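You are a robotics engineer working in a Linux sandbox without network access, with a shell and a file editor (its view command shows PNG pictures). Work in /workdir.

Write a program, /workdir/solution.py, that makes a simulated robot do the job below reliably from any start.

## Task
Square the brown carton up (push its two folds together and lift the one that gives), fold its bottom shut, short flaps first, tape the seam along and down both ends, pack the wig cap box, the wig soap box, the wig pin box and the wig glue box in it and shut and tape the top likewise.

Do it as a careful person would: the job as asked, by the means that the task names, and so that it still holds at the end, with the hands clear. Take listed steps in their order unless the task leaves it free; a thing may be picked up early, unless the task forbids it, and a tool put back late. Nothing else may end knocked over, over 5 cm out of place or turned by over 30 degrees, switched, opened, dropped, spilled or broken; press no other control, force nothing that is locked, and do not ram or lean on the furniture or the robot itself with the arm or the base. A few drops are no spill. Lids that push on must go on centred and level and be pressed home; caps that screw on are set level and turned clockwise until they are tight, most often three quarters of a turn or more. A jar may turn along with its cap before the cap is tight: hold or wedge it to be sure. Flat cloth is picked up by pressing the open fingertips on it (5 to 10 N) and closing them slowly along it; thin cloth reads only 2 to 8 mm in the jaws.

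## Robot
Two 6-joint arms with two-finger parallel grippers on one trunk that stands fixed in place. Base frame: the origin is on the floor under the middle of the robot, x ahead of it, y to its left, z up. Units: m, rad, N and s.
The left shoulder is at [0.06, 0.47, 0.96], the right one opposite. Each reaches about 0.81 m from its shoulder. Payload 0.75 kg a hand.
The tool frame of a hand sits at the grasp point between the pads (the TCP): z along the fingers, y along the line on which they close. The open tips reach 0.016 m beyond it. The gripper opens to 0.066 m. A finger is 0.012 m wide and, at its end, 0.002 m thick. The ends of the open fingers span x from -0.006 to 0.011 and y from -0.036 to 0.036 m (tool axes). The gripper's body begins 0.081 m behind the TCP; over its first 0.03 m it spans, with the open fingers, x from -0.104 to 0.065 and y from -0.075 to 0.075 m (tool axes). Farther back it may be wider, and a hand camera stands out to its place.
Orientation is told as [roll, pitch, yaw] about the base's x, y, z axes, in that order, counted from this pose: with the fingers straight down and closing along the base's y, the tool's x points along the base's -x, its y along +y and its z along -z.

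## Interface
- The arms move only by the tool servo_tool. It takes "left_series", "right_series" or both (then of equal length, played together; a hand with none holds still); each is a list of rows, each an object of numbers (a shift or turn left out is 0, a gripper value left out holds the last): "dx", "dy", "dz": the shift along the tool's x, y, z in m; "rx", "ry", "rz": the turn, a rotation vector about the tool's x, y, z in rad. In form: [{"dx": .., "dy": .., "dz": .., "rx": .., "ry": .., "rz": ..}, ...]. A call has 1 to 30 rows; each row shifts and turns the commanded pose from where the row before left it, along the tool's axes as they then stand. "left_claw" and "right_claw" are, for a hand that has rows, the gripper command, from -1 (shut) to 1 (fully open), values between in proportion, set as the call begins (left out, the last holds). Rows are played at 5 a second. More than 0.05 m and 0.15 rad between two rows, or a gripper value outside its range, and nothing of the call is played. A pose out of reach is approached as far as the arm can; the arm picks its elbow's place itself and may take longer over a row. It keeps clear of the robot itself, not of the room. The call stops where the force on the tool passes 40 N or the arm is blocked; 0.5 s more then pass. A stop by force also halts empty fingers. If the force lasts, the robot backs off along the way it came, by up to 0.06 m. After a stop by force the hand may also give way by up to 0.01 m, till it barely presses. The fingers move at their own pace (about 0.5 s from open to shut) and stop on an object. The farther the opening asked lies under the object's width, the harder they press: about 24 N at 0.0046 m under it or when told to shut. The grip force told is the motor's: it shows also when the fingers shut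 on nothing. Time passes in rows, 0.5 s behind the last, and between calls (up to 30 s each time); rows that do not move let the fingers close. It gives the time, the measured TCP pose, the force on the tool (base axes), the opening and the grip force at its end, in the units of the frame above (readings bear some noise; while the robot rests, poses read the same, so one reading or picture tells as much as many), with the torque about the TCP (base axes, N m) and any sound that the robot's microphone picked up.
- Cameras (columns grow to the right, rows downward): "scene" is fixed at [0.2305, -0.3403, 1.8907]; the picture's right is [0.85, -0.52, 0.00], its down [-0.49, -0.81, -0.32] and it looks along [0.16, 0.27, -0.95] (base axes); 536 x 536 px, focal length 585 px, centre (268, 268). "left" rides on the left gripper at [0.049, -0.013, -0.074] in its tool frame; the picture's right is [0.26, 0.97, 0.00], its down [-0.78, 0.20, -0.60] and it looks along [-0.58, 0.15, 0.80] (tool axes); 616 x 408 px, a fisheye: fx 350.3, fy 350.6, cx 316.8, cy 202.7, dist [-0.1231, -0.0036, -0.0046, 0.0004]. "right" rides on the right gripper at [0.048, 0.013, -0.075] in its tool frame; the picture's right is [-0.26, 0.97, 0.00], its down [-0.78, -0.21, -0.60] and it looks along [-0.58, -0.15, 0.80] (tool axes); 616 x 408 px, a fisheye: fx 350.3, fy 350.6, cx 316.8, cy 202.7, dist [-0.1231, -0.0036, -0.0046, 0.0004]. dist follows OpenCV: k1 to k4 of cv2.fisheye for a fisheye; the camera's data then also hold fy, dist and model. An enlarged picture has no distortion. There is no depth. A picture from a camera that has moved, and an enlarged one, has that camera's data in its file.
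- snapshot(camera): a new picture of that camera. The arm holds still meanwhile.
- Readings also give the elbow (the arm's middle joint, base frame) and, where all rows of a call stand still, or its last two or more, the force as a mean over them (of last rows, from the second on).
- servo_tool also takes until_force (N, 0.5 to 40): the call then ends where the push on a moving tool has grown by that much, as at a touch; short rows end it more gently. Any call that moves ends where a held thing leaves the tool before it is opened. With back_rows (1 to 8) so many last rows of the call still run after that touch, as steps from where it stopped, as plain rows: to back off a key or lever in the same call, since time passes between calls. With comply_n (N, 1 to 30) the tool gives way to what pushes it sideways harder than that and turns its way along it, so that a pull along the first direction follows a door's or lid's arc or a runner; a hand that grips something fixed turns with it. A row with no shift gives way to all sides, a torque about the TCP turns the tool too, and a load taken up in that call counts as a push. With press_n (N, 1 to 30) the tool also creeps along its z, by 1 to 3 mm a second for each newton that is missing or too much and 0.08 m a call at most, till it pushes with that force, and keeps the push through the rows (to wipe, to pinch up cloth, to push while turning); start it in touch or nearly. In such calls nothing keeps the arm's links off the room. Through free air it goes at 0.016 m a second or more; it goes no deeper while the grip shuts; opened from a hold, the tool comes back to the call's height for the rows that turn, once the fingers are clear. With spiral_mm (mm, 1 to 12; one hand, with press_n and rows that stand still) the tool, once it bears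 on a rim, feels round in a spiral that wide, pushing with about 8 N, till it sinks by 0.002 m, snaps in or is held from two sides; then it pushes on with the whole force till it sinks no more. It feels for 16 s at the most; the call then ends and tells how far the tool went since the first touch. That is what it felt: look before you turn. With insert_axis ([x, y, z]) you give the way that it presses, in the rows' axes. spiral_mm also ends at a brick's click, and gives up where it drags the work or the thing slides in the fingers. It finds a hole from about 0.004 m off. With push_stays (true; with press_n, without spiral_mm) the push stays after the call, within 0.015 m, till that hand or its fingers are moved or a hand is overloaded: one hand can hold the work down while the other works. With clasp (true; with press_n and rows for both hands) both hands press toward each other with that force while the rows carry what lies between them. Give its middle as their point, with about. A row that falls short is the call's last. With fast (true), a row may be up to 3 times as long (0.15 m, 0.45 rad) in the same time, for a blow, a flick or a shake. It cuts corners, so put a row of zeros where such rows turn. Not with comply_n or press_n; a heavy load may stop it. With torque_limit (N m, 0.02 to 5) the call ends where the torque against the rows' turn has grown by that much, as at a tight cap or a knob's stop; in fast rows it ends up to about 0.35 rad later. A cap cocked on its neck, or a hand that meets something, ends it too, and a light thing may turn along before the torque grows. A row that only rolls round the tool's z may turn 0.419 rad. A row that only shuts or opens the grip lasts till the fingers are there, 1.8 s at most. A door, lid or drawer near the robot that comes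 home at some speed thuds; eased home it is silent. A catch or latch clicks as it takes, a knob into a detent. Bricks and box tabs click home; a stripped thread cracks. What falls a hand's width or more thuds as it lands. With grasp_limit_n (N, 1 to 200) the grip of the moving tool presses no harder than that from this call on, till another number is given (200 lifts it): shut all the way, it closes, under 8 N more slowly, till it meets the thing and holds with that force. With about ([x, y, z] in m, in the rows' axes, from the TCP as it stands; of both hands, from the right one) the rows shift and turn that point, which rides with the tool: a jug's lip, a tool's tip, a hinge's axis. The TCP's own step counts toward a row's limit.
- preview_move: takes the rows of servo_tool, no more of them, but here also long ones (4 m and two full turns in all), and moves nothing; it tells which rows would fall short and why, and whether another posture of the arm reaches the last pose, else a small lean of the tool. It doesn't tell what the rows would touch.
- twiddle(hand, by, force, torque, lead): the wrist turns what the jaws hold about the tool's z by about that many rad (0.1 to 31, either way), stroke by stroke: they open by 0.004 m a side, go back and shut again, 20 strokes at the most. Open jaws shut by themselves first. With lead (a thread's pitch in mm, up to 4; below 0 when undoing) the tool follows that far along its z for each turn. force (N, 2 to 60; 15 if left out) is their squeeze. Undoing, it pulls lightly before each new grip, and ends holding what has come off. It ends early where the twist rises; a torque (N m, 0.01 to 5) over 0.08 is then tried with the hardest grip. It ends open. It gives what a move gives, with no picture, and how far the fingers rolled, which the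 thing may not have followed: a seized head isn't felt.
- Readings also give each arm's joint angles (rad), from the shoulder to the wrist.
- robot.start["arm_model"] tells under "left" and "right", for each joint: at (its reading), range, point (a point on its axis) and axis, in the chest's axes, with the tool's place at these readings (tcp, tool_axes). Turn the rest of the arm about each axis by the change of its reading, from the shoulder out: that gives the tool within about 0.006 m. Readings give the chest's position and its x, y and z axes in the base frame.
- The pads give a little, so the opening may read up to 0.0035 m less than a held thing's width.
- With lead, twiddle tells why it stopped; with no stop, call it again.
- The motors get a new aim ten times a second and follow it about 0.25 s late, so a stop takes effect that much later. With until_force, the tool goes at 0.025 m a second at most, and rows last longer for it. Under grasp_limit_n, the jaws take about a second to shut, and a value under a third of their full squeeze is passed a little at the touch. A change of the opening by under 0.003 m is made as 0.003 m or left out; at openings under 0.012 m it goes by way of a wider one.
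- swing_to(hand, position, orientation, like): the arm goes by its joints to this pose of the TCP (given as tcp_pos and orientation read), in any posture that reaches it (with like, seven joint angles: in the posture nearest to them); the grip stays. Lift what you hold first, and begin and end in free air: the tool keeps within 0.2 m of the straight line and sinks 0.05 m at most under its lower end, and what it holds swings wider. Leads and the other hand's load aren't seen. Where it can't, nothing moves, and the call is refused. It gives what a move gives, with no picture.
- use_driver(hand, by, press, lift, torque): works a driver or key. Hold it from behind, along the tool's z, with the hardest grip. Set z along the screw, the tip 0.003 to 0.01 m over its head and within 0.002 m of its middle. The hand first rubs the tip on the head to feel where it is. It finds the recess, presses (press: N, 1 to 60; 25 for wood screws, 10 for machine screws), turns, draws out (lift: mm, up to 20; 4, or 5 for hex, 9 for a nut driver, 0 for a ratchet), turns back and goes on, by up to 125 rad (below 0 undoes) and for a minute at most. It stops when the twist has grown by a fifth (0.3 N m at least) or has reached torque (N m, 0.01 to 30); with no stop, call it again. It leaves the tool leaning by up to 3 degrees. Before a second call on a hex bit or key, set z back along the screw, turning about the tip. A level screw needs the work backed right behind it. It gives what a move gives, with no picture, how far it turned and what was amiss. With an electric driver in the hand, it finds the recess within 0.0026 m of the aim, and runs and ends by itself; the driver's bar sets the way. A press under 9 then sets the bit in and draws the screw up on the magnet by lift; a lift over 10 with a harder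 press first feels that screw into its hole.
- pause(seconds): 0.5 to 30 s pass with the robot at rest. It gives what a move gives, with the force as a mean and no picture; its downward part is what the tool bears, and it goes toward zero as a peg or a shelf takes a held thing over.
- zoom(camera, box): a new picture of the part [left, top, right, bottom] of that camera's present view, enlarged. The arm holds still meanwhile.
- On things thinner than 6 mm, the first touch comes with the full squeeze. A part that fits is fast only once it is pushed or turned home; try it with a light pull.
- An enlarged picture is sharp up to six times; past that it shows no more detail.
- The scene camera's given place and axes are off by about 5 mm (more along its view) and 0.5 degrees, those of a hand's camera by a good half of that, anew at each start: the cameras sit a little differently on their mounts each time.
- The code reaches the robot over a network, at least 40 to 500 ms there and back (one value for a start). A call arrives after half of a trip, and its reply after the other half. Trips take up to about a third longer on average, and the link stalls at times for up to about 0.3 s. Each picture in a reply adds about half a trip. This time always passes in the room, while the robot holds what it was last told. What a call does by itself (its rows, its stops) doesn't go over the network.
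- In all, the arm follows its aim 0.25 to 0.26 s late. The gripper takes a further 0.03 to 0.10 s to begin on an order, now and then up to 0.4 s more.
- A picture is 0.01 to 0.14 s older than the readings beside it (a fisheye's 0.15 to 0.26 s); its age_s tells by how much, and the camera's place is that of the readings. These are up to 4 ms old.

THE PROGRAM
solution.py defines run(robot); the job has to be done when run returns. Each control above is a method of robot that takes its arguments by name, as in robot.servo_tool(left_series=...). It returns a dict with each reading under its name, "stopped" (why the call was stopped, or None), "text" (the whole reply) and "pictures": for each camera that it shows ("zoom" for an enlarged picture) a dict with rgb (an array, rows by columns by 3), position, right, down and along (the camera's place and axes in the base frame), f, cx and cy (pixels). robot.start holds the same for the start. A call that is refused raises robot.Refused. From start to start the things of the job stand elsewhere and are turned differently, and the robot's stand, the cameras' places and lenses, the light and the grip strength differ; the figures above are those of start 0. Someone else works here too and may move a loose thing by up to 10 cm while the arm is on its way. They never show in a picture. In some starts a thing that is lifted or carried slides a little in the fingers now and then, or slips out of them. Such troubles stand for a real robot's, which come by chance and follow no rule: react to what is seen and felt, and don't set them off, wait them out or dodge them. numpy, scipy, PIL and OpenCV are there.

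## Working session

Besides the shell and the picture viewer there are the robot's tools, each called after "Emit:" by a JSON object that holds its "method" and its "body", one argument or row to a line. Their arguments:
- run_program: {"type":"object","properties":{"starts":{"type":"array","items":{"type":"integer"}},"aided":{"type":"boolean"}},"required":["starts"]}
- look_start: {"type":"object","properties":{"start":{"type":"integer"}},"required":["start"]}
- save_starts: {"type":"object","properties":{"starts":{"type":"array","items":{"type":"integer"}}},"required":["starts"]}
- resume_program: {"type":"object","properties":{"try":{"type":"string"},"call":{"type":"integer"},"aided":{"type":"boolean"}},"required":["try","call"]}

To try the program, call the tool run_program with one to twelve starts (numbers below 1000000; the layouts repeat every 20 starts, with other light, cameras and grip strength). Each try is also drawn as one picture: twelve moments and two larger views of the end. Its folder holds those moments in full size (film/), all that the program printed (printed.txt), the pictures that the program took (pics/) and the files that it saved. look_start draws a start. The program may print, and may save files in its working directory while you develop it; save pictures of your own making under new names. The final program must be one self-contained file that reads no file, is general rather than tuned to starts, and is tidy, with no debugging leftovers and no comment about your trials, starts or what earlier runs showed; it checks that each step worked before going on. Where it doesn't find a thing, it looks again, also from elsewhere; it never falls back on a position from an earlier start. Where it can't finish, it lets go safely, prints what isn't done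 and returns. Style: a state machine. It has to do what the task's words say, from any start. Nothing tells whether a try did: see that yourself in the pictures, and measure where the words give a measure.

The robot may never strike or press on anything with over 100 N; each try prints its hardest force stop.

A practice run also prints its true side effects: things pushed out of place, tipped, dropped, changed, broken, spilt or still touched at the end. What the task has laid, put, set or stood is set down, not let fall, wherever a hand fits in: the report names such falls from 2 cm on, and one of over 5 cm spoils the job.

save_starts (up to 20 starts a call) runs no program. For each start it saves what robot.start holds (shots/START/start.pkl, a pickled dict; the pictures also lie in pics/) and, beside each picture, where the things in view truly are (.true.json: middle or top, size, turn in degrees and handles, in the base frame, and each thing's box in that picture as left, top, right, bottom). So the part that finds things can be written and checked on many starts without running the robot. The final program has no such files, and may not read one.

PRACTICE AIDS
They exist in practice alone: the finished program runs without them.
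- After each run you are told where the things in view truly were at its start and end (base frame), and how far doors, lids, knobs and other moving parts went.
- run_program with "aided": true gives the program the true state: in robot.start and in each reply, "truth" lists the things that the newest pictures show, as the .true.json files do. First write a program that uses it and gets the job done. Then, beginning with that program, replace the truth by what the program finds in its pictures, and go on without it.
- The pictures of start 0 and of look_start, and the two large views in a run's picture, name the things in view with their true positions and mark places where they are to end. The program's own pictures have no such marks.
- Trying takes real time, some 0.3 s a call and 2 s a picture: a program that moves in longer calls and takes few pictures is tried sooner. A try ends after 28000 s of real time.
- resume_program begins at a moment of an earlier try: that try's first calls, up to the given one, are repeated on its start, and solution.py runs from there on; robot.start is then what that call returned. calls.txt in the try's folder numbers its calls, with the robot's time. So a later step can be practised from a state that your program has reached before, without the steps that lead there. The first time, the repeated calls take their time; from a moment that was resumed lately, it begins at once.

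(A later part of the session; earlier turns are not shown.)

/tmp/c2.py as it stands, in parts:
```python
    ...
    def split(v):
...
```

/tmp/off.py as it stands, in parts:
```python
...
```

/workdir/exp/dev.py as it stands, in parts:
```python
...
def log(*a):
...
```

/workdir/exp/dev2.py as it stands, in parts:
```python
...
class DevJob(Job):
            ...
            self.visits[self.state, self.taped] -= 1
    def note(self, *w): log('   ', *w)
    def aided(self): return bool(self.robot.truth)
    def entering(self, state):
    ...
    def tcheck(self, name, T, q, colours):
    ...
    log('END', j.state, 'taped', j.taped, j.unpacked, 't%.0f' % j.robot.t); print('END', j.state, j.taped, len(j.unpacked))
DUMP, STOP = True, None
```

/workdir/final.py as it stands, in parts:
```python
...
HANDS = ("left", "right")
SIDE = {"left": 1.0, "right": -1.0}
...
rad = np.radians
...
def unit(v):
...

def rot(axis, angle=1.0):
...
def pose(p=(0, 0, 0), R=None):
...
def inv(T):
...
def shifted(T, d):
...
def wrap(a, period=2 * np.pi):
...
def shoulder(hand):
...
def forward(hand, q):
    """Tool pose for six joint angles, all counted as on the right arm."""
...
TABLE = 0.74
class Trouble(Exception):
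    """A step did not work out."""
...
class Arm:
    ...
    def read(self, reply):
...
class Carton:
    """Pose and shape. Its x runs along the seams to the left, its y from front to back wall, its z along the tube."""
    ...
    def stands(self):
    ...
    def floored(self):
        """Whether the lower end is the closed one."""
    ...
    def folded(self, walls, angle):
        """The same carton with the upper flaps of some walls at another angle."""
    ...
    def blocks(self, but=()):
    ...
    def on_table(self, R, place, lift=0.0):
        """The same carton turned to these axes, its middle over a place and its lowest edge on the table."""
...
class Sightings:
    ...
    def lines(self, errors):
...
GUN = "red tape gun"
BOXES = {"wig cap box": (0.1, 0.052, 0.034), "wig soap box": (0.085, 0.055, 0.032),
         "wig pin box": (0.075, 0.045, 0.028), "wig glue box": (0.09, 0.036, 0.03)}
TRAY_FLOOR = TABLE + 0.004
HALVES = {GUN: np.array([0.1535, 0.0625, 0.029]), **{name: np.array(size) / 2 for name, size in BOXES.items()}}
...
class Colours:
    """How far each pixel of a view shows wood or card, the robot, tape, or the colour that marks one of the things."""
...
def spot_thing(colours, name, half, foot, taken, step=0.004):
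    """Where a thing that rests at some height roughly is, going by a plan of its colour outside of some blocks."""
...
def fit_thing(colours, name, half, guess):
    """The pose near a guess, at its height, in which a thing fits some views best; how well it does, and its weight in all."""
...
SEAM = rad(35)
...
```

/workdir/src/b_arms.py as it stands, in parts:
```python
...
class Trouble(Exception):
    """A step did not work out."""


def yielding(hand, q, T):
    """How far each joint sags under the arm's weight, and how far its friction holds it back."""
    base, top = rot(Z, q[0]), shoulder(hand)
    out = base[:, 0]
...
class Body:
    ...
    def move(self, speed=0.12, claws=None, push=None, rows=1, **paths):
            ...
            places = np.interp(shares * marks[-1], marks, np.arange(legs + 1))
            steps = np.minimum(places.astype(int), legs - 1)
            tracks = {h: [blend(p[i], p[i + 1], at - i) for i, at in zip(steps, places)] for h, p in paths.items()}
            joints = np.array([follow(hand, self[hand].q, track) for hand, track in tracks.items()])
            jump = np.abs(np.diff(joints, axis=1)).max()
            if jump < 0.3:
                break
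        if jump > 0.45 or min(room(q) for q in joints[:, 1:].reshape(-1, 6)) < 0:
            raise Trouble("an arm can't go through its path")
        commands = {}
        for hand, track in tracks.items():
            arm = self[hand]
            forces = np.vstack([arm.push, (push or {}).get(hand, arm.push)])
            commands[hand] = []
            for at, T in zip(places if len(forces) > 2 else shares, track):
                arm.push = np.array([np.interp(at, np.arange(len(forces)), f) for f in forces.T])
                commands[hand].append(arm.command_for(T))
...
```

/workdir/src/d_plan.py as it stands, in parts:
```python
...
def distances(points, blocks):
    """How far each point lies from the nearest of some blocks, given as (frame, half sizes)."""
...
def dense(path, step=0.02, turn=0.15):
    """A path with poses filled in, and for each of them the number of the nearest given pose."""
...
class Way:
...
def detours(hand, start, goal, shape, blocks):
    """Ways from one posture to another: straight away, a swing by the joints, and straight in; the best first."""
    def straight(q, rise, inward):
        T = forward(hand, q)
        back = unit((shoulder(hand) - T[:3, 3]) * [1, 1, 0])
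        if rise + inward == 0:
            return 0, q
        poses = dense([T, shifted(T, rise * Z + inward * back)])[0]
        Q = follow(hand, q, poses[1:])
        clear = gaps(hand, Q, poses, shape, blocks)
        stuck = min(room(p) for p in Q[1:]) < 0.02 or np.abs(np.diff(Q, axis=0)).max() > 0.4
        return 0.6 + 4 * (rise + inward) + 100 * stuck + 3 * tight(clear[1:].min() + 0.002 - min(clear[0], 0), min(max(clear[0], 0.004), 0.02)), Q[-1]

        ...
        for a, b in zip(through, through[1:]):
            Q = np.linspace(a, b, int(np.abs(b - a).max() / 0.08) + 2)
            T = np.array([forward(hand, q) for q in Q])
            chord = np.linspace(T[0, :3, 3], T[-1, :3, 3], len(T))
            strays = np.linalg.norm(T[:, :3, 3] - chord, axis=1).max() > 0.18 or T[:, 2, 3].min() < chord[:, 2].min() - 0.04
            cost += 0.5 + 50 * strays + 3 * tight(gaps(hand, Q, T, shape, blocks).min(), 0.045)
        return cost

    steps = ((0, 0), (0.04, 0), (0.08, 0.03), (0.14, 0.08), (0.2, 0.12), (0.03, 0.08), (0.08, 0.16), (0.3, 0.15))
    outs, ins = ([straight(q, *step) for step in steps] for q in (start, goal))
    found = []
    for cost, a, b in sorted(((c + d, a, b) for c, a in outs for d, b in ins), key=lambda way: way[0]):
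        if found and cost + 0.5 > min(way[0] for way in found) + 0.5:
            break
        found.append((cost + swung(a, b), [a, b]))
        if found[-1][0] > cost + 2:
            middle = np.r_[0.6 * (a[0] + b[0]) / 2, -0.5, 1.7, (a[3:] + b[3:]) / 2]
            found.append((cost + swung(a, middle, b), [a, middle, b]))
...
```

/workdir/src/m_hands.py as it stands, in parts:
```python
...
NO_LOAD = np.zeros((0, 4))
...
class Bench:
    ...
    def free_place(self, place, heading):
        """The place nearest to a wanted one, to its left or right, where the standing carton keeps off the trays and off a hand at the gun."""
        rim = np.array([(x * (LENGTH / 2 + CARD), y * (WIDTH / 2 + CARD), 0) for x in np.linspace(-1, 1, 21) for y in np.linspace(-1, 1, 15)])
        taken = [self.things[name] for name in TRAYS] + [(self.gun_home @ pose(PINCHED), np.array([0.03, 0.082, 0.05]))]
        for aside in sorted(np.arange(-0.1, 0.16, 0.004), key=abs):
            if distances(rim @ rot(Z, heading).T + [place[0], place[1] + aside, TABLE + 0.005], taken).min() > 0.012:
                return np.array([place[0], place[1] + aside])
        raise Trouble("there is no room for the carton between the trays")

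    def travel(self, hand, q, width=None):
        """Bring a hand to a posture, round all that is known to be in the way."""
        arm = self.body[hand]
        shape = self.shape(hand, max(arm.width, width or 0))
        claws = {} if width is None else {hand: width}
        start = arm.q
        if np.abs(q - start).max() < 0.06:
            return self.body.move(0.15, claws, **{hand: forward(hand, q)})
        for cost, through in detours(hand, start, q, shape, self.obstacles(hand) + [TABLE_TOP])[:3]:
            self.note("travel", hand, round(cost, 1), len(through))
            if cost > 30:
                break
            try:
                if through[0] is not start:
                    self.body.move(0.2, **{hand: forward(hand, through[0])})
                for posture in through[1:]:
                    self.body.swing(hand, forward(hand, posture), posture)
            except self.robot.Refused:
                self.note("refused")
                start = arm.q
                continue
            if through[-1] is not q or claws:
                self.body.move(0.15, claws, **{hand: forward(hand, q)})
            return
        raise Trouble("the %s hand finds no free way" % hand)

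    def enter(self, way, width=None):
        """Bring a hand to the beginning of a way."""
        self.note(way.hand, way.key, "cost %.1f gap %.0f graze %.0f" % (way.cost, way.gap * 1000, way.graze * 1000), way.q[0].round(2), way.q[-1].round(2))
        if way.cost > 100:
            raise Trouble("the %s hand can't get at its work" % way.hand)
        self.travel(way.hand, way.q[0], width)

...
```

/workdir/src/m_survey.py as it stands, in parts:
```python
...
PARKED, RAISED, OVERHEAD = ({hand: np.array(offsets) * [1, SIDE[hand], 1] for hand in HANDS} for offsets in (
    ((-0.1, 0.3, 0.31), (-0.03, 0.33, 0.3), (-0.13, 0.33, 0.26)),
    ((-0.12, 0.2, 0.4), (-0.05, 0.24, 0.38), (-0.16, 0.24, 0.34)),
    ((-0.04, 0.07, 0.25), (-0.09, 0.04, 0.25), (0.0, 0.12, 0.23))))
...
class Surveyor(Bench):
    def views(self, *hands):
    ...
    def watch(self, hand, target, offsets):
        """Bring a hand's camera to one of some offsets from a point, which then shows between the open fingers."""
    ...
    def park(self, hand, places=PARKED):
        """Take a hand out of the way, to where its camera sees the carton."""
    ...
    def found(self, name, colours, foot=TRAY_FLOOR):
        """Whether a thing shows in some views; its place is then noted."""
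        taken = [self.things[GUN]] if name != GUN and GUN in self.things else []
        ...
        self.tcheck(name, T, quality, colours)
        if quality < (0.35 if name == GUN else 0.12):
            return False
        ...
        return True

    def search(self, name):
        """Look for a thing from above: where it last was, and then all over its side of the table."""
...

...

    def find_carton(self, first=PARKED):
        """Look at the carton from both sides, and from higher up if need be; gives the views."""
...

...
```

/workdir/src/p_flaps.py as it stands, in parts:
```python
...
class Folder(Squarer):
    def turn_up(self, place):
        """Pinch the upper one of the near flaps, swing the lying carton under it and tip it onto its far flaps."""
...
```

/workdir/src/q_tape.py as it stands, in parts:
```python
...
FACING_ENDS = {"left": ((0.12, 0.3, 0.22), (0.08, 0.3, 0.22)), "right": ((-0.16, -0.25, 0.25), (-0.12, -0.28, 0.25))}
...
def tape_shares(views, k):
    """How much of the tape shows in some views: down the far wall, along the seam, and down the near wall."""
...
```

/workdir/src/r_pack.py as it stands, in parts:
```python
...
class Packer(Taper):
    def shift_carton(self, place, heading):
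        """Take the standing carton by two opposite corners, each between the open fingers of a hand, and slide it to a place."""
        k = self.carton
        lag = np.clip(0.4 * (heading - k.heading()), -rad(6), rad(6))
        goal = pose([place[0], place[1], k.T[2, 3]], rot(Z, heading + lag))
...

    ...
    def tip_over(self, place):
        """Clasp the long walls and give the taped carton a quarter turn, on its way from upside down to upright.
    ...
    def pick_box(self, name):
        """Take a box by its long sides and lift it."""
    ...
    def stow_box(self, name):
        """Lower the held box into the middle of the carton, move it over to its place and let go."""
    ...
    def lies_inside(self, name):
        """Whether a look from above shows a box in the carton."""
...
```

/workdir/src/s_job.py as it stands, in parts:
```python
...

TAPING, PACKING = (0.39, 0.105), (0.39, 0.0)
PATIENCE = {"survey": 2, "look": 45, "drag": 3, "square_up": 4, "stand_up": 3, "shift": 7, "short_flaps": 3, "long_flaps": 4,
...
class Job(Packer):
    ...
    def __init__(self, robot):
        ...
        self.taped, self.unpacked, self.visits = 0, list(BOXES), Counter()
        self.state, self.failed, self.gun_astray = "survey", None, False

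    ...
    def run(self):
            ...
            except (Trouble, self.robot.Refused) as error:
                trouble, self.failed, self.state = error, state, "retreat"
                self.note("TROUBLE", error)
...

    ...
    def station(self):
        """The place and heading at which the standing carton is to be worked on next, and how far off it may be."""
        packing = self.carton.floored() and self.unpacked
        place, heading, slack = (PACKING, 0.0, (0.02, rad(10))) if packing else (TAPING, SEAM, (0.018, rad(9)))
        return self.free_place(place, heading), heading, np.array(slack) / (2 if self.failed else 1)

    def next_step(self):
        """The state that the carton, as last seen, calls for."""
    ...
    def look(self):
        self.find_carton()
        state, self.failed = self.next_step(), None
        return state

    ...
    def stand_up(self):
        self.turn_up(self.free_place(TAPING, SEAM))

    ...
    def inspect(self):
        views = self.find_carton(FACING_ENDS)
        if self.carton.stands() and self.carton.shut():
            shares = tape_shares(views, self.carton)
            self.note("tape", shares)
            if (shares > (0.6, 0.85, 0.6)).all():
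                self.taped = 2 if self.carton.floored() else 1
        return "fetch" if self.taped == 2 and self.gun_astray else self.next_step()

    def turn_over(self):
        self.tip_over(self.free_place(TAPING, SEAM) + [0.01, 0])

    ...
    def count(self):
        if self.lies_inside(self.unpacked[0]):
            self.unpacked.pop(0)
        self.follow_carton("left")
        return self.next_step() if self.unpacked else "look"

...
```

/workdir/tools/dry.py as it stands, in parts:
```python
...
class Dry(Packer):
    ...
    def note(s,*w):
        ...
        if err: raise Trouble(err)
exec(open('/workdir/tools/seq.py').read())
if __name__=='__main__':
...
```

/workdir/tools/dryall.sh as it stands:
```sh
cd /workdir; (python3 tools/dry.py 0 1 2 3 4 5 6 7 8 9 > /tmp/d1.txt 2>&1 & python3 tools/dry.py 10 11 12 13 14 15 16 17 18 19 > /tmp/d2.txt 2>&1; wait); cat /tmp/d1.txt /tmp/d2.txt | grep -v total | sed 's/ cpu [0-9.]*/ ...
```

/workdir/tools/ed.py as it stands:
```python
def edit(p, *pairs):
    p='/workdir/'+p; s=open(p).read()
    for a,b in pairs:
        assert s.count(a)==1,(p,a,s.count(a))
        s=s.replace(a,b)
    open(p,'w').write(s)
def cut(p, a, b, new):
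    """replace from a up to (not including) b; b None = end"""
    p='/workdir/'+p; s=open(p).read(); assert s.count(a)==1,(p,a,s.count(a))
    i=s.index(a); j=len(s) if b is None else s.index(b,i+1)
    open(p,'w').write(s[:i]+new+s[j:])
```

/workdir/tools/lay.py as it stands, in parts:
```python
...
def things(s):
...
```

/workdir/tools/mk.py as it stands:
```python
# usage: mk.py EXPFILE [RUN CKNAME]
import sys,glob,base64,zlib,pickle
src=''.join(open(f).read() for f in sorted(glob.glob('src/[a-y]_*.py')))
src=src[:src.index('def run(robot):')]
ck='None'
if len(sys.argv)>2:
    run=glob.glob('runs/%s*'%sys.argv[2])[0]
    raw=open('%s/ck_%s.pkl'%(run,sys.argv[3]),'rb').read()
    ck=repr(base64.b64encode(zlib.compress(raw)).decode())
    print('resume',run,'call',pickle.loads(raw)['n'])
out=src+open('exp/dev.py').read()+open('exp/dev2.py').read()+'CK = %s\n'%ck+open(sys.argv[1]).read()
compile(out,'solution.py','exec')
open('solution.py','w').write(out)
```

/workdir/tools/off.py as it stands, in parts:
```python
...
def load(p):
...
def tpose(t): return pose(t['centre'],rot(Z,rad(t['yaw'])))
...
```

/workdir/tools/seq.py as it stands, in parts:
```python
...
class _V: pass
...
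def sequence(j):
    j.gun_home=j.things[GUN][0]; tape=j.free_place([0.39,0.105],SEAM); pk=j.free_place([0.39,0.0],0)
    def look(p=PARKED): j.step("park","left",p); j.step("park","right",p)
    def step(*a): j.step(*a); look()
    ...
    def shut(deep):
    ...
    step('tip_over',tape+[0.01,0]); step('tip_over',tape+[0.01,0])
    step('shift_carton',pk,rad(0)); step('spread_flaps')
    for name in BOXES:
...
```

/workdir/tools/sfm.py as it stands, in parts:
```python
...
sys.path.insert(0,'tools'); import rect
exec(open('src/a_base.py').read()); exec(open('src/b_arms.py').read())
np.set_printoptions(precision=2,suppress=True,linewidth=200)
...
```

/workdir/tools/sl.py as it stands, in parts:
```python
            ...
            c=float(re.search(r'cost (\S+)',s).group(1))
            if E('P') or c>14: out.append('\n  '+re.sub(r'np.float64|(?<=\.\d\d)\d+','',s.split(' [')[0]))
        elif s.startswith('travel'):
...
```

```bash
cd /workdir && cat > /tmp/e.py <<'EOF'
exec(open('/workdir/tools/ed.py').read())
cut('src/m_survey.py','    def search(self, name):','    def find_carton(','''    def shows(self, name):
        """Look for a thing outside of the carton, from above: where it last was, and then all over its side of the table."""
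        hand = "left" if name == GUN else "right"
        last = [self.things[name][0][:3, 3]] if name in self.things else []
        for place in last + [np.array([0.43, y * SIDE[hand], TABLE]) for y in (0.3, 0.45, 0.1)]:
            self.watch(hand, place, OVERHEAD[hand] * (1.2 if name == GUN else 1))
            view, = self.views(hand)
            view.hidden += self.carton.blocks() if self.carton else []
            if self.found(name, [Colours(view)]):
                return True
        return False

    def search(self, name):
        if not self.shows(name):
            raise Trouble("the %s isn't to be seen" % name)

    def stays(self, name, hand):
        """Whether a thing, seen from a hand that is about to take it, is still where it was noted."""
        T, half = self.things[name]
        colours = [Colours(view) for view in self.views(hand)]
        now, quality, _ = fit_thing(colours, name, half, T)
        self.tcheck(name, now, quality, colours)
        moved = inv(T) @ now
        turn = wrap(np.arctan2(moved[1, 0], moved[0, 0]), np.pi)
        return quality > 0.1 and (np.abs(moved[:2, 3]) < (0.02 if name == GUN else 0.009, 0.008)).all() and abs(turn) < rad(8)

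''')
edit('src/s_job.py',
('''        views = self.find_carton(FACING_ENDS)
        if self.carton.stands() and self.carton.shut():
            shares = tape_shares(views, self.carton)
            self.note("tape", shares)
            if (shares > (0.6, 0.85, 0.6)).all():
                self.taped = 2 if self.carton.floored() else 1
''','''        views = self.find_carton(FACING_ENDS)
        shares = tape_shares(views, self.carton) * self.carton.stands()
        self.note("tape", shares)
        if shares[1] > 0.4:
            self.carton, self.maybe = self.carton.folded(("front", "back"), np.pi / 2), []
        if (shares > (0.6, 0.85, 0.6)).all():
            self.taped = 2 if self.carton.floored() else 1
'''),
('''        if self.lies_inside(self.unpacked[0]):
            self.unpacked.pop(0)
''','''        """Glare can hide a box in the carton, so one that was let go inside also counts if it shows nowhere outside."""
        name = self.unpacked[0]
        if self.lies_inside(name) or (name not in self.fumbled and not self.shows(name)):
            self.unpacked.remove(name)
'''))
EOF
python3 /tmp/e.py
cat > /tmp/a.py <<'EOF'
exec(open('/workdir/tools/off.py').read())
name='wig glue box'
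for r,look in (('093_start13',None),('093_start2',None)):
    fs=sorted(glob.glob('/workdir/runs/%s/v_*.pkl'%r)); k=None
    for f in fs:
        n=f.split('_')[-2]
        if not n.isdigit() or int(n)<(400 if '13' in r else 568): continue
        d=load(f)
        if 'look' in f: k=Carton(*d['seen']); continue
        if 'glue' not in f or k is None: continue
        v=d['views'][0]
        if v.T[2,3]<0.95: continue
        v.hidden=v.hidden+k.blocks(); c=[Colours(v)]; g=d['truth'][GUN]
        T,q,w=fit_thing(c,name,HALVES[name],spot_thing(c,name,HALVES[name],TRAY_FLOOR,[(tpose(g),HALVES[GUN])]))
        print(r[9:],n,(T[:2,3]*1000).round(),'%.2f'%q,end=' | ')
EOF
python3 /tmp/a.py
```

```text
13 409 [ 150. -670.] 0.00 | 13 413 [ 150. -670.] 0.00 | 13 417 [ 150. -670.] 0.00 | 13 457 [427. 449.] 0.34 | 13 494 [463. 454.] 0.26 | 13 573 [ 150. -670.] 0.00 | 13 592 [ 150. -670.] 0.00 | 13 612 [ 150. -670.] 0.00 | 2 577 [ 150. -670.] 0.00 | 2 581 [ 150. -670.] 0.00 | 2 585 [ 150. -670.] 0.00 | 2 667 [ 150. -670.] 0.00 | 2 688 [ 150. -670.] 0.00 | 2 693 [ 150. -670.] 0.00 | 2 697 [ 150. -670.] 0.00 | 2 701 [ 150. -670.] 0.00 | 2 723 [ 150. -670.] 0.00 | 2 743 [ 150. -670.] 0.00 | 2 748 [ 150. -670.] 0.00 | 2 752 [ 150. -670.] 0.00 | 2 756 [ 150. -670.] 0.00 | 2 778 [ 150. -670.] 0.00 | 
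```

```bash
cd /workdir && grep -h -E "clasped|slid " runs/088_start9/log.txt runs/089_start9/log.txt | grep -v gun | cut -c1-220; C=1 P=1 S=1 python3 tools/sl.py 093_start13 264 297 | cut -c1-220;  C=1 P=1 S=1 python3 tools/sl.py 093_start2 431 456 | cut -c1-220; C=1 P=1 S=1 python3 tools/sl.py 093_start13 427 443 | cut -c1-220
```

```text
[206 t331] clasped L 336,191,852 m 0,1,1 F -13,15,-6 w51 R 428,31,857 m -3,1,-1 F -13,-24,3 w0
[212 t344] clasped L 356,198,855 m 0,2,-2 F -13,16,-3 w52 R 448,36,864 m -3,1,-1 F -15,-26,3 w0
[231 t374] clasped L 450,220,823 m -3,-4,-1 F -12,5,4 w60 R 351,-6,820 m -1,0,1 F -10,-11,6 w60
[232 t377] slid L 478,77,822 m -5,-4,-2 F -19,12,3 w60 R 299,-83,821 m 3,1,3 F 9,9,-12 w60
[327 t527] clasped L 474,79,821 m -4,-4,-1 F -17,10,6 w60 R 291,-79,823 m 2,0,2 F -8,-11,5 w60
[328 t530] slid L 436,220,823 m 1,-2,1 F 14,-4,-9 w60 R 341,-12,822 m -3,0,0 F -11,-15,6 w60
===== 093_start13 
  [264] -1 L m 1,-1,1 w52 R m -2,-1,-6 w0 | true 398,109,792 az34 co88 fl 1,0,-1,0 
look@264 
  left (0, 180) cost 0.7 gap 132 graze inf travel left 3.0 2 
  right (0, 60) cost 0.2 gap 151 graze inf travel right 2.0 2 {396,110,792 az34 co90 -2,-1,-1,3 q0.10} 
shift@273 
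  left (50, 80, 0) cost 2.4 gap 38 graze 16 travel left 1.8 2 
  right (40, 80, 0) cost 2.6 gap 13 graze 19 travel right 1.5 2 
  [278] clasped L m -1,-2,-1 w60 R m -1,1,1 w60 | true 397,111,792 az34 co88 fl 1,0,-1,0 
  [279] slid L m -6,-5,-2 w60 R m 2,2,4 w60 | true 387,-1,792 az-7 co88 fl 1,0,-1,0 
look@280 
  left (0, 40) cost 0.5 gap 180 graze inf travel left 3.4 2 
  right (0, 240) cost 0.5 gap 173 graze inf travel right 3.3 2 {388,1,792 az-8 co90 -2,1,-1,-1 q0.09} 
spread@289 
  right (25, 0, 270) cost 0.3 gap 48 graze inf travel right 0.5 2 
  left (15, 0, 270) cost 1.2 gap 29 graze inf travel left 2.0 3 
  [295] inside L m 0,0,0 w0 R m 0,0,-1 w0 | true 387,-1,792 az-7 co88 fl 1,0,-1,0 
  [296] spread L m -2,-7,5 w0 R m 1,5,6 w0 | true 385,-2,792 az-7 co88 fl -78,0,-75,0 
look@297 
  left (0, 280) cost 0.6 gap 143 graze inf travel left 0.5 2 
  right (0, 280) cost 0.1 gap 168 graze inf travel right 0.5 2 {390,1,792 az-8 co90 -38,-2,-36,-3 q0.09}
===== 093_start2 
  [431] -1 L m 1,-1,-1 w52 R m 0,1,2 w0 | true 409,95,792 az-148 ez 0,0,-10 co92 fl 90,93,90,93 
look@431 
  left (0, 180) cost 0.7 gap 133 graze inf travel left 2.1 2 
  right (0, 260) cost 0.4 gap 155 graze inf travel right 1.9 2 {398,100,792 az32 co89 -2,-1,0,1 q0.11 !TRUE 409,95,792 az32 co88 0,0,0,0} 
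shift@440 
  left (50, 80, 0) cost 2.5 gap 19 graze 17 travel left 2.0 2 
  right (40, 80, 0) cost 2.6 gap 13 graze 20 travel right 1.5 2 
  [445] clasped L m -3,-3,0 w60 R m -1,0,2 w60 | true 409,96,792 az31 co88 fl 0,0,0,0 
  [446] slid L m -5,-5,-3 w60 R m 2,0,3 w60 | true 397,-5,792 az-8 co88 fl 0,0,0,0 
look@447 
  left (0, 40) cost 0.5 gap 182 graze inf travel left 3.2 2 
  right (0, 240) cost 0.5 gap 173 graze inf travel right 3.3 2 {385,-1,792 az-8 co89 0,-4,-3,3 q0.11 !TRUE 397,-4,792 az-8 co88 0,0,0,0} 
spread@456 
  right (25, 0, 270) cost 0.3 gap 48 graze inf travel right 0.5 2 
  left (15, 0, 270) cost 1.2 gap 29 graze inf travel left 2.0 3 **refused** travel left 2.6 3
===== 093_start13 
look@427 
  left (0, 300) cost 0.1 gap 142 graze inf travel left 0.5 2 
  right (0, 300) cost 0.2 gap 169 graze inf travel right 1.3 2 {386,18,792 az-11 co90 -38,-2,-38,-1 q0.09} 
shift@435 
  left (40, 60, 0) cost 5.3 gap 25 graze 9 travel left 4.0 2 
  right (40, 60, 0) cost 11.6 gap -3 graze 9 travel right 28.1 3 
  [441] clasped L m 6,4,1 w60 R m -1,1,0 w59 | true 390,28,792 az-22 co87 fl -144,0,-37,-1 
  [442] slid L m 7,4,3 w60 R m -4,3,1 w60 | true 389,10,792 az-12 co87 fl -140,0,-37,-1 
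look@443 
  left (0, 20) cost 0.4 gap 164 graze inf travel left 2.1 2 
  right (0, 260) cost 0.5 gap 159 graze inf travel right 13.7 3 {377,4,792 az-6 co90 -43,-1,-35,1 q0.09 !TRUE 377,2,792 az-7 co87 -80,0,-37,-1}
```

```bash
cd /workdir && cat > /tmp/e.py <<'EOF'
exec(open('/workdir/tools/ed.py').read())
edit('src/m_survey.py',
('''        if quality < (0.35 if name == GUN else 0.12):''','''        if quality < (0.35 if name == GUN else 0.12) or distances(T[:3, 3], taken) < 0.02:'''))
edit('src/d_plan.py',
('''    def straight(q, rise, inward):
        T = forward(hand, q)
        back = unit((shoulder(hand) - T[:3, 3]) * [1, 1, 0])
        if rise + inward == 0:
            return 0, q
        poses = dense([T, shifted(T, rise * Z + inward * back)])[0]
''','''    def straight(q, rise, inward, back=0.0):
        T = forward(hand, q)
        if rise + inward + back == 0:
            return 0, q
        poses = dense([T, shifted(T, rise * Z + inward * unit((shoulder(hand) - T[:3, 3]) * [1, 1, 0]) - back * T[:3, 2])])[0]
'''),
('0.6 + 4 * (rise + inward) + 100','0.6 + 4 * (rise + inward + back) + 100'),
('''(0.08, 0.16), (0.3, 0.15))
''','''(0.08, 0.16), (0.3, 0.15), (0, 0, 0.08), (0, 0.07, 0.07))
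'''))
EOF
python3 /tmp/e.py
cat > /tmp/a.py <<'EOF'
import sys; sys.argv=['x']; __name__='x'
exec(open('/workdir/tools/dry.py').read())
for lay in (13,3):
  for az in (-16,-11,-6,0,5,10):
    j=Dry(lay); j.gun_home=j.things[GUN][0]; pk=j.free_place([.39,0],0); tape=j.free_place([.39,.105],SEAM)
    for n in BOXES: del j.things[n]
    j.carton=Carton(pose(),np.pi/2,rad([90]*4+[-38,0,-38,0])).on_table(rot(Z,rad(az)),pk)
    for h in HANDS: j.park(h)
    j.lines=[]; j.keys=[]
    try: j.shift_carton(tape,SEAM); a=list(j.lines); k=list(j.keys); j.lines=[]; j.park('left'); j.park('right'); print(lay,az,a,k,[x for x in j.lines if x[0][0]=='t'])
    except Trouble as e: print(lay,az,j.lines,e)
EOF
python3 /tmp/a.py | sed 's/np.float64//g'
```

```text
13 -16 [('L', 167.8)] the left hand can't get at its work
13 -11 [('L', 12.3), ('tl', (1.8)), ('R', 7.8), ('tr', (23.6))] [((50, 60, 0), '22'), ((40, 80, 0), '2')] [('tl', (1.9)), ('tr', (1.7))]
13 -6 [('L', 3.3), ('tl', (1.7)), ('R', 2.3), ('tr', (14.0))] [((40, 80, 0), '14'), ((40, 80, 0), '13')] [('tl', (1.7)), ('tr', (1.7))]
13 0 [('L', 1.7), ('tl', (1.7)), ('R', 1.0), ('tr', (2.6))] [((40, 80, 0), '14'), ((30, 80, 0), '24')] [('tl', (1.7)), ('tr', (1.7))]
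13 5 [('L', 1.3), ('tl', (1.7)), ('R', 1.1), ('tr', (2.0))] [((40, 80, 0), '14'), ((30, 80, 0), '39')] [('tl', (1.7)), ('tr', (1.7))]
13 10 [('L', 1.2), ('tl', (1.7)), ('R', 1.1), ('tr', (5.4))] [((40, 80, 0), '14'), ((30, 60, 0), '17')] [('tl', (1.7)), ('tr', (2.0))]
3 -16 [('L', 9.8), ('tl', (4.2)), ('R', 17.3), ('tr', (32.9))] the right hand finds no free way
3 -11 [('L', 2.5), ('tl', (1.4)), ('R', 8.6), ('tr', (23.8))] [((40, 60, 0), '76'), ((40, 80, 0), '2')] [('tl', (1.9)), ('tr', (1.7))]
3 -6 [('L', 1.3), ('tl', (1.4)), ('R', 3.3), ('tr', (14.3))] [((40, 80, 0), '76'), ((40, 80, 0), '13')] [('tl', (1.7)), ('tr', (1.7))]
3 0 [('L', 0.8), ('tl', (1.4)), ('R', 0.9), ('tr', (2.1))] [((40, 80, 0), '76'), ((30, 80, 0), '24')] [('tl', (1.7)), ('tr', (1.7))]
3 5 [('L', 0.6), ('tl', (1.4)), ('R', 1.0), ('tr', (2.0))] [((40, 80, 0), '76'), ((30, 80, 0), '39')] [('tl', (1.7)), ('tr', (1.7))]
3 10 [('L', 0.6), ('tl', (1.4)), ('R', 1.0), ('tr', (1.6))] [((40, 80, 0), '76'), ((30, 80, 0), '51')] [('tl', (1.7)), ('tr', (1.7))]
```

```bash
cd /workdir && cat > /tmp/e.py <<'EOF'
exec(open('/workdir/tools/ed.py').read())
edit('src/r_pack.py',
('lag = np.clip(0.4 * (heading - k.heading()), -rad(6), rad(6))','lag = rad(5) + np.clip(0.15 * (heading - k.heading()), -rad(3), rad(3))'))
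edit('src/b_arms.py',
('''    """A step did not work out."""
''','''    """A step did not work out."""


class Cramped(Trouble):
    """An arm lacks the reach or the room for a step."""
'''),
('''raise Trouble("an arm can't go through its path")''','''raise Cramped("an arm can't go through its path")'''))
edit('src/m_hands.py',
('raise Trouble("the %s hand finds no free way" % hand)','raise Cramped("the %s hand finds no free way" % hand)'),
('''raise Trouble("the %s hand can't get at its work" % way.hand)''','''raise Cramped("the %s hand can't get at its work" % way.hand)'''))
edit('src/s_job.py',
('TAPING, PACKING = (0.39, 0.105), (0.39, 0.0)','TAPING, PACKING = ((0.39, 0.105), SEAM, (0.018, rad(9))), ((0.39, 0.0), rad(4), (0.02, rad(7)))'),
('self.state, self.failed, self.gun_astray = "survey", None, False','self.state, self.cramped, self.gun_astray = "survey", False, False'),
('trouble, self.failed, self.state = error, state, "retreat"','trouble, self.cramped, self.state = error, isinstance(error, Cramped), "retreat"'),
('''        packing = self.carton.floored() and self.unpacked
        place, heading, slack = (PACKING, 0.0, (0.02, rad(10))) if packing else (TAPING, SEAM, (0.018, rad(9)))
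        return self.free_place(place, heading), heading, np.array(slack) / (2 if self.failed else 1)
''','''        place, heading, slack = PACKING if self.carton.floored() and self.unpacked else TAPING
        return self.free_place(place, heading), heading, np.array(slack) / (2 if self.cramped else 1)
'''),
('state, self.failed = self.next_step(), None','state, self.cramped = self.next_step(), False'),
('self.turn_up(self.free_place(TAPING, SEAM))','self.turn_up(self.free_place(*TAPING[:2]))'),
('self.tip_over(self.free_place(TAPING, SEAM) + [0.01, 0])','self.tip_over(self.free_place(*TAPING[:2]) + [0.01, 0])'))
edit('exp/dev2.py',
("    def note(self, *w): log('   ', *w)\n","    troubles = 0\n    def note(self, *w):\n        log('   ', *w); self.troubles += w[0] == 'TROUBLE'\n"),
("DUMP, STOP = True, None","DUMP, STOP = True, lambda j, state: j.troubles > 4 and state == 'look'"))
edit('tools/seq.py',("pk=j.free_place([0.39,0.0],0)","pk=j.free_place([0.39,0.0],rad(4))"),("step('shift_carton',pk,rad(0))","step('shift_carton',pk,rad(4))"))
EOF
python3 /tmp/e.py; cat exp/x1.py; python3 tools/dry.py 3 6 9 2 | sed 's/ cpu [0-9.]*//; s/  */ /g'; python3 tools/mk.py exp/x1.py
```

```text
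layout 3 [0.5 0.265]
 tape [0.39 0.129] pack [0.39 0.084] drag [-0.095 0.015]
 park 9s tl 10; l:trunk 2 
 stow_box cap 11s R 26 
 stow_box soa 14s R 19 
 stow_box pin 0s R 129 FAIL the right hand can't get at its work
 total 515 s,
layout 6 [0.35 0.265]
 tape [0.39 0.109] pack [0.39 0.064] drag [ 0.04 -0.006]
 return_gun 17s l:trunk -7 
 park 9s l:trunk 3 
 stow_box pin 14s R 15 
 return_gun 17s l:trunk -7 
 total 764 s,
layout 9 [0.4 0.165]
 tape [0.39 0.105] pack [0.39 0. ] drag [ 0. -0.]
 park 9s l:trunk 3 
 spread_flaps 17s arms -0 
 total 736 s,
layout 2 [0.5 0.065]
 tape [0.39 0.065] pack [0.39 0. ] drag [-0.095 -0.03 ]
 turn_up 19s r:trunk 4 
 total 754 s,
```

```bash
cd /workdir && cat > /tmp/a.py <<'EOF'
import sys; sys.argv=['x']; __name__='x'
exec(open('/workdir/tools/dry.py').read())
lay=3
for x,az in ((.39,0),(.37,0),(.37,4),(.355,4),(.355,9),(.34,4),(.34,10)):
    j=Dry(lay); j.gun_home=j.things[GUN][0]; pk=j.free_place([x,0],rad(az)); tape=j.free_place([.39,.105],SEAM)
    j.carton=Carton(pose(),np.pi/2,rad([90]*4+[-37,0,-37,0])).on_table(rot(Z,rad(az)),pk)
    for h in HANDS: j.park(h)
    out=[]
    for name in BOXES:
        try:
            j.between={'right':BOXES[name][1]}; j.pick_box(name); j.lines=[]; j.keys=[]; j.stow_box(name); j.between={}
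        except Trouble: j.loads['right']=NO_LOAD
        out.append('%.0f %s'%(j.lines[0][1],j.keys[0]))
    j.park('right'); j.lines=[]
    try: j.shift_carton(tape,SEAM)
    except Trouble as e: pass
    print(pk,az,*out,[(a,round(b)) for a,b in j.lines])
EOF
python3 /tmp/a.py | sed 's/np.float64//g'
```

```text
[0.39 0.08] 0 18 ((22, 8), '-1') 15 ((22, 16), '2') 21 ((26, 8), '-3') 6 ((26, 8), '7') [('L', 1), ('tl', 1), ('R', 1), ('tr', 2)]
[0.37 0.08] 0 11 ((18, 8), '7') 11 ((18, 16), '7') 14 ((22, 8), '1') 4 ((26, 8), '7') [('L', 1), ('tl', 1), ('R', 5), ('tr', 14)]
[0.37 0.08] 4 15 ((22, 8), '-1') 11 ((18, 16), '7') 18 ((26, 8), '-3') 4 ((26, 8), '7') [('L', 1), ('tl', 1), ('R', 1), ('tr', 6)]
[0.355 0.08 ] 4 9 ((18, 8), '7') 9 ((18, 16), '7') 12 ((22, 8), '1') 3 ((26, 8), '7') [('L', 1), ('tl', 1), ('R', 7), ('tr', 16)]
[0.355 0.084] 9 11 ((18, 8), '5') 9 ((18, 16), '7') 18 ((26, 8), '-3') 4 ((26, 8), '7') [('L', 1), ('tl', 1), ('R', 1), ('tr', 6)]
[0.34 0.08] 4 7 ((18, 8), '7') 6 ((18, 8), '7') 9 ((18, 8), '8') 2 ((22, 8), '16') [('L', 1), ('tl', 1), ('R', 22), ('tr', 32)]
[0.34 0.08] 10 8 ((18, 8), '7') 6 ((18, 16), '7') 12 ((22, 8), '1') 3 ((22, 8), '16') [('L', 1), ('tl', 2), ('R', 5), ('tr', 4)]
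```

```bash
cd /workdir && cat > /tmp/e.py <<'EOF'
exec(open('/workdir/tools/ed.py').read())
cut('src/m_hands.py','        for aside in sorted(np.arange(-0.1, 0.16','        raise Trouble("there is no room','''        for aside in sorted(np.arange(-0.1, 0.16, 0.004), key=abs):
            free = place + aside * np.array([-0.25, 1])
            if distances(rim @ rot(Z, heading).T + [*free, TABLE + 0.005], taken).min() > 0.012:
                return free
''')
edit('src/s_job.py',('rad(4), (0.02, rad(7))','rad(3), (0.02, rad(6))'))
EOF
python3 /tmp/e.py; sed -i 's/rad(4)/rad(3)/g' tools/seq.py; python3 tools/dry.py 3 6 2 | sed 's/ cpu [0-9.]*//; s/  */ /g'; python3 tools/mk.py exp/x1.py
```

```text
layout 3 [0.5 0.265]
 tape [0.384 0.129] pack [0.37 0.08] drag [-0.095 0.015]
 park 6s tl 10 
 stow_box pin 13s R 18 
 total 779 s,
layout 6 [0.35 0.265]
 tape [0.389 0.109] pack [0.375 0.06 ] drag [ 0.04 -0.006]
 return_gun 17s l:trunk -7 
 park 9s tl 10; l:trunk 2 
 spread_flaps 15s arms -0 
 return_gun 17s l:trunk -7 
 total 770 s,
layout 2 [0.5 0.065]
 tape [0.399 0.069] pack [0.39 0. ] drag [-0.095 -0.03 ]
 turn_up 19s r:trunk 4 
 total 753 s,
```

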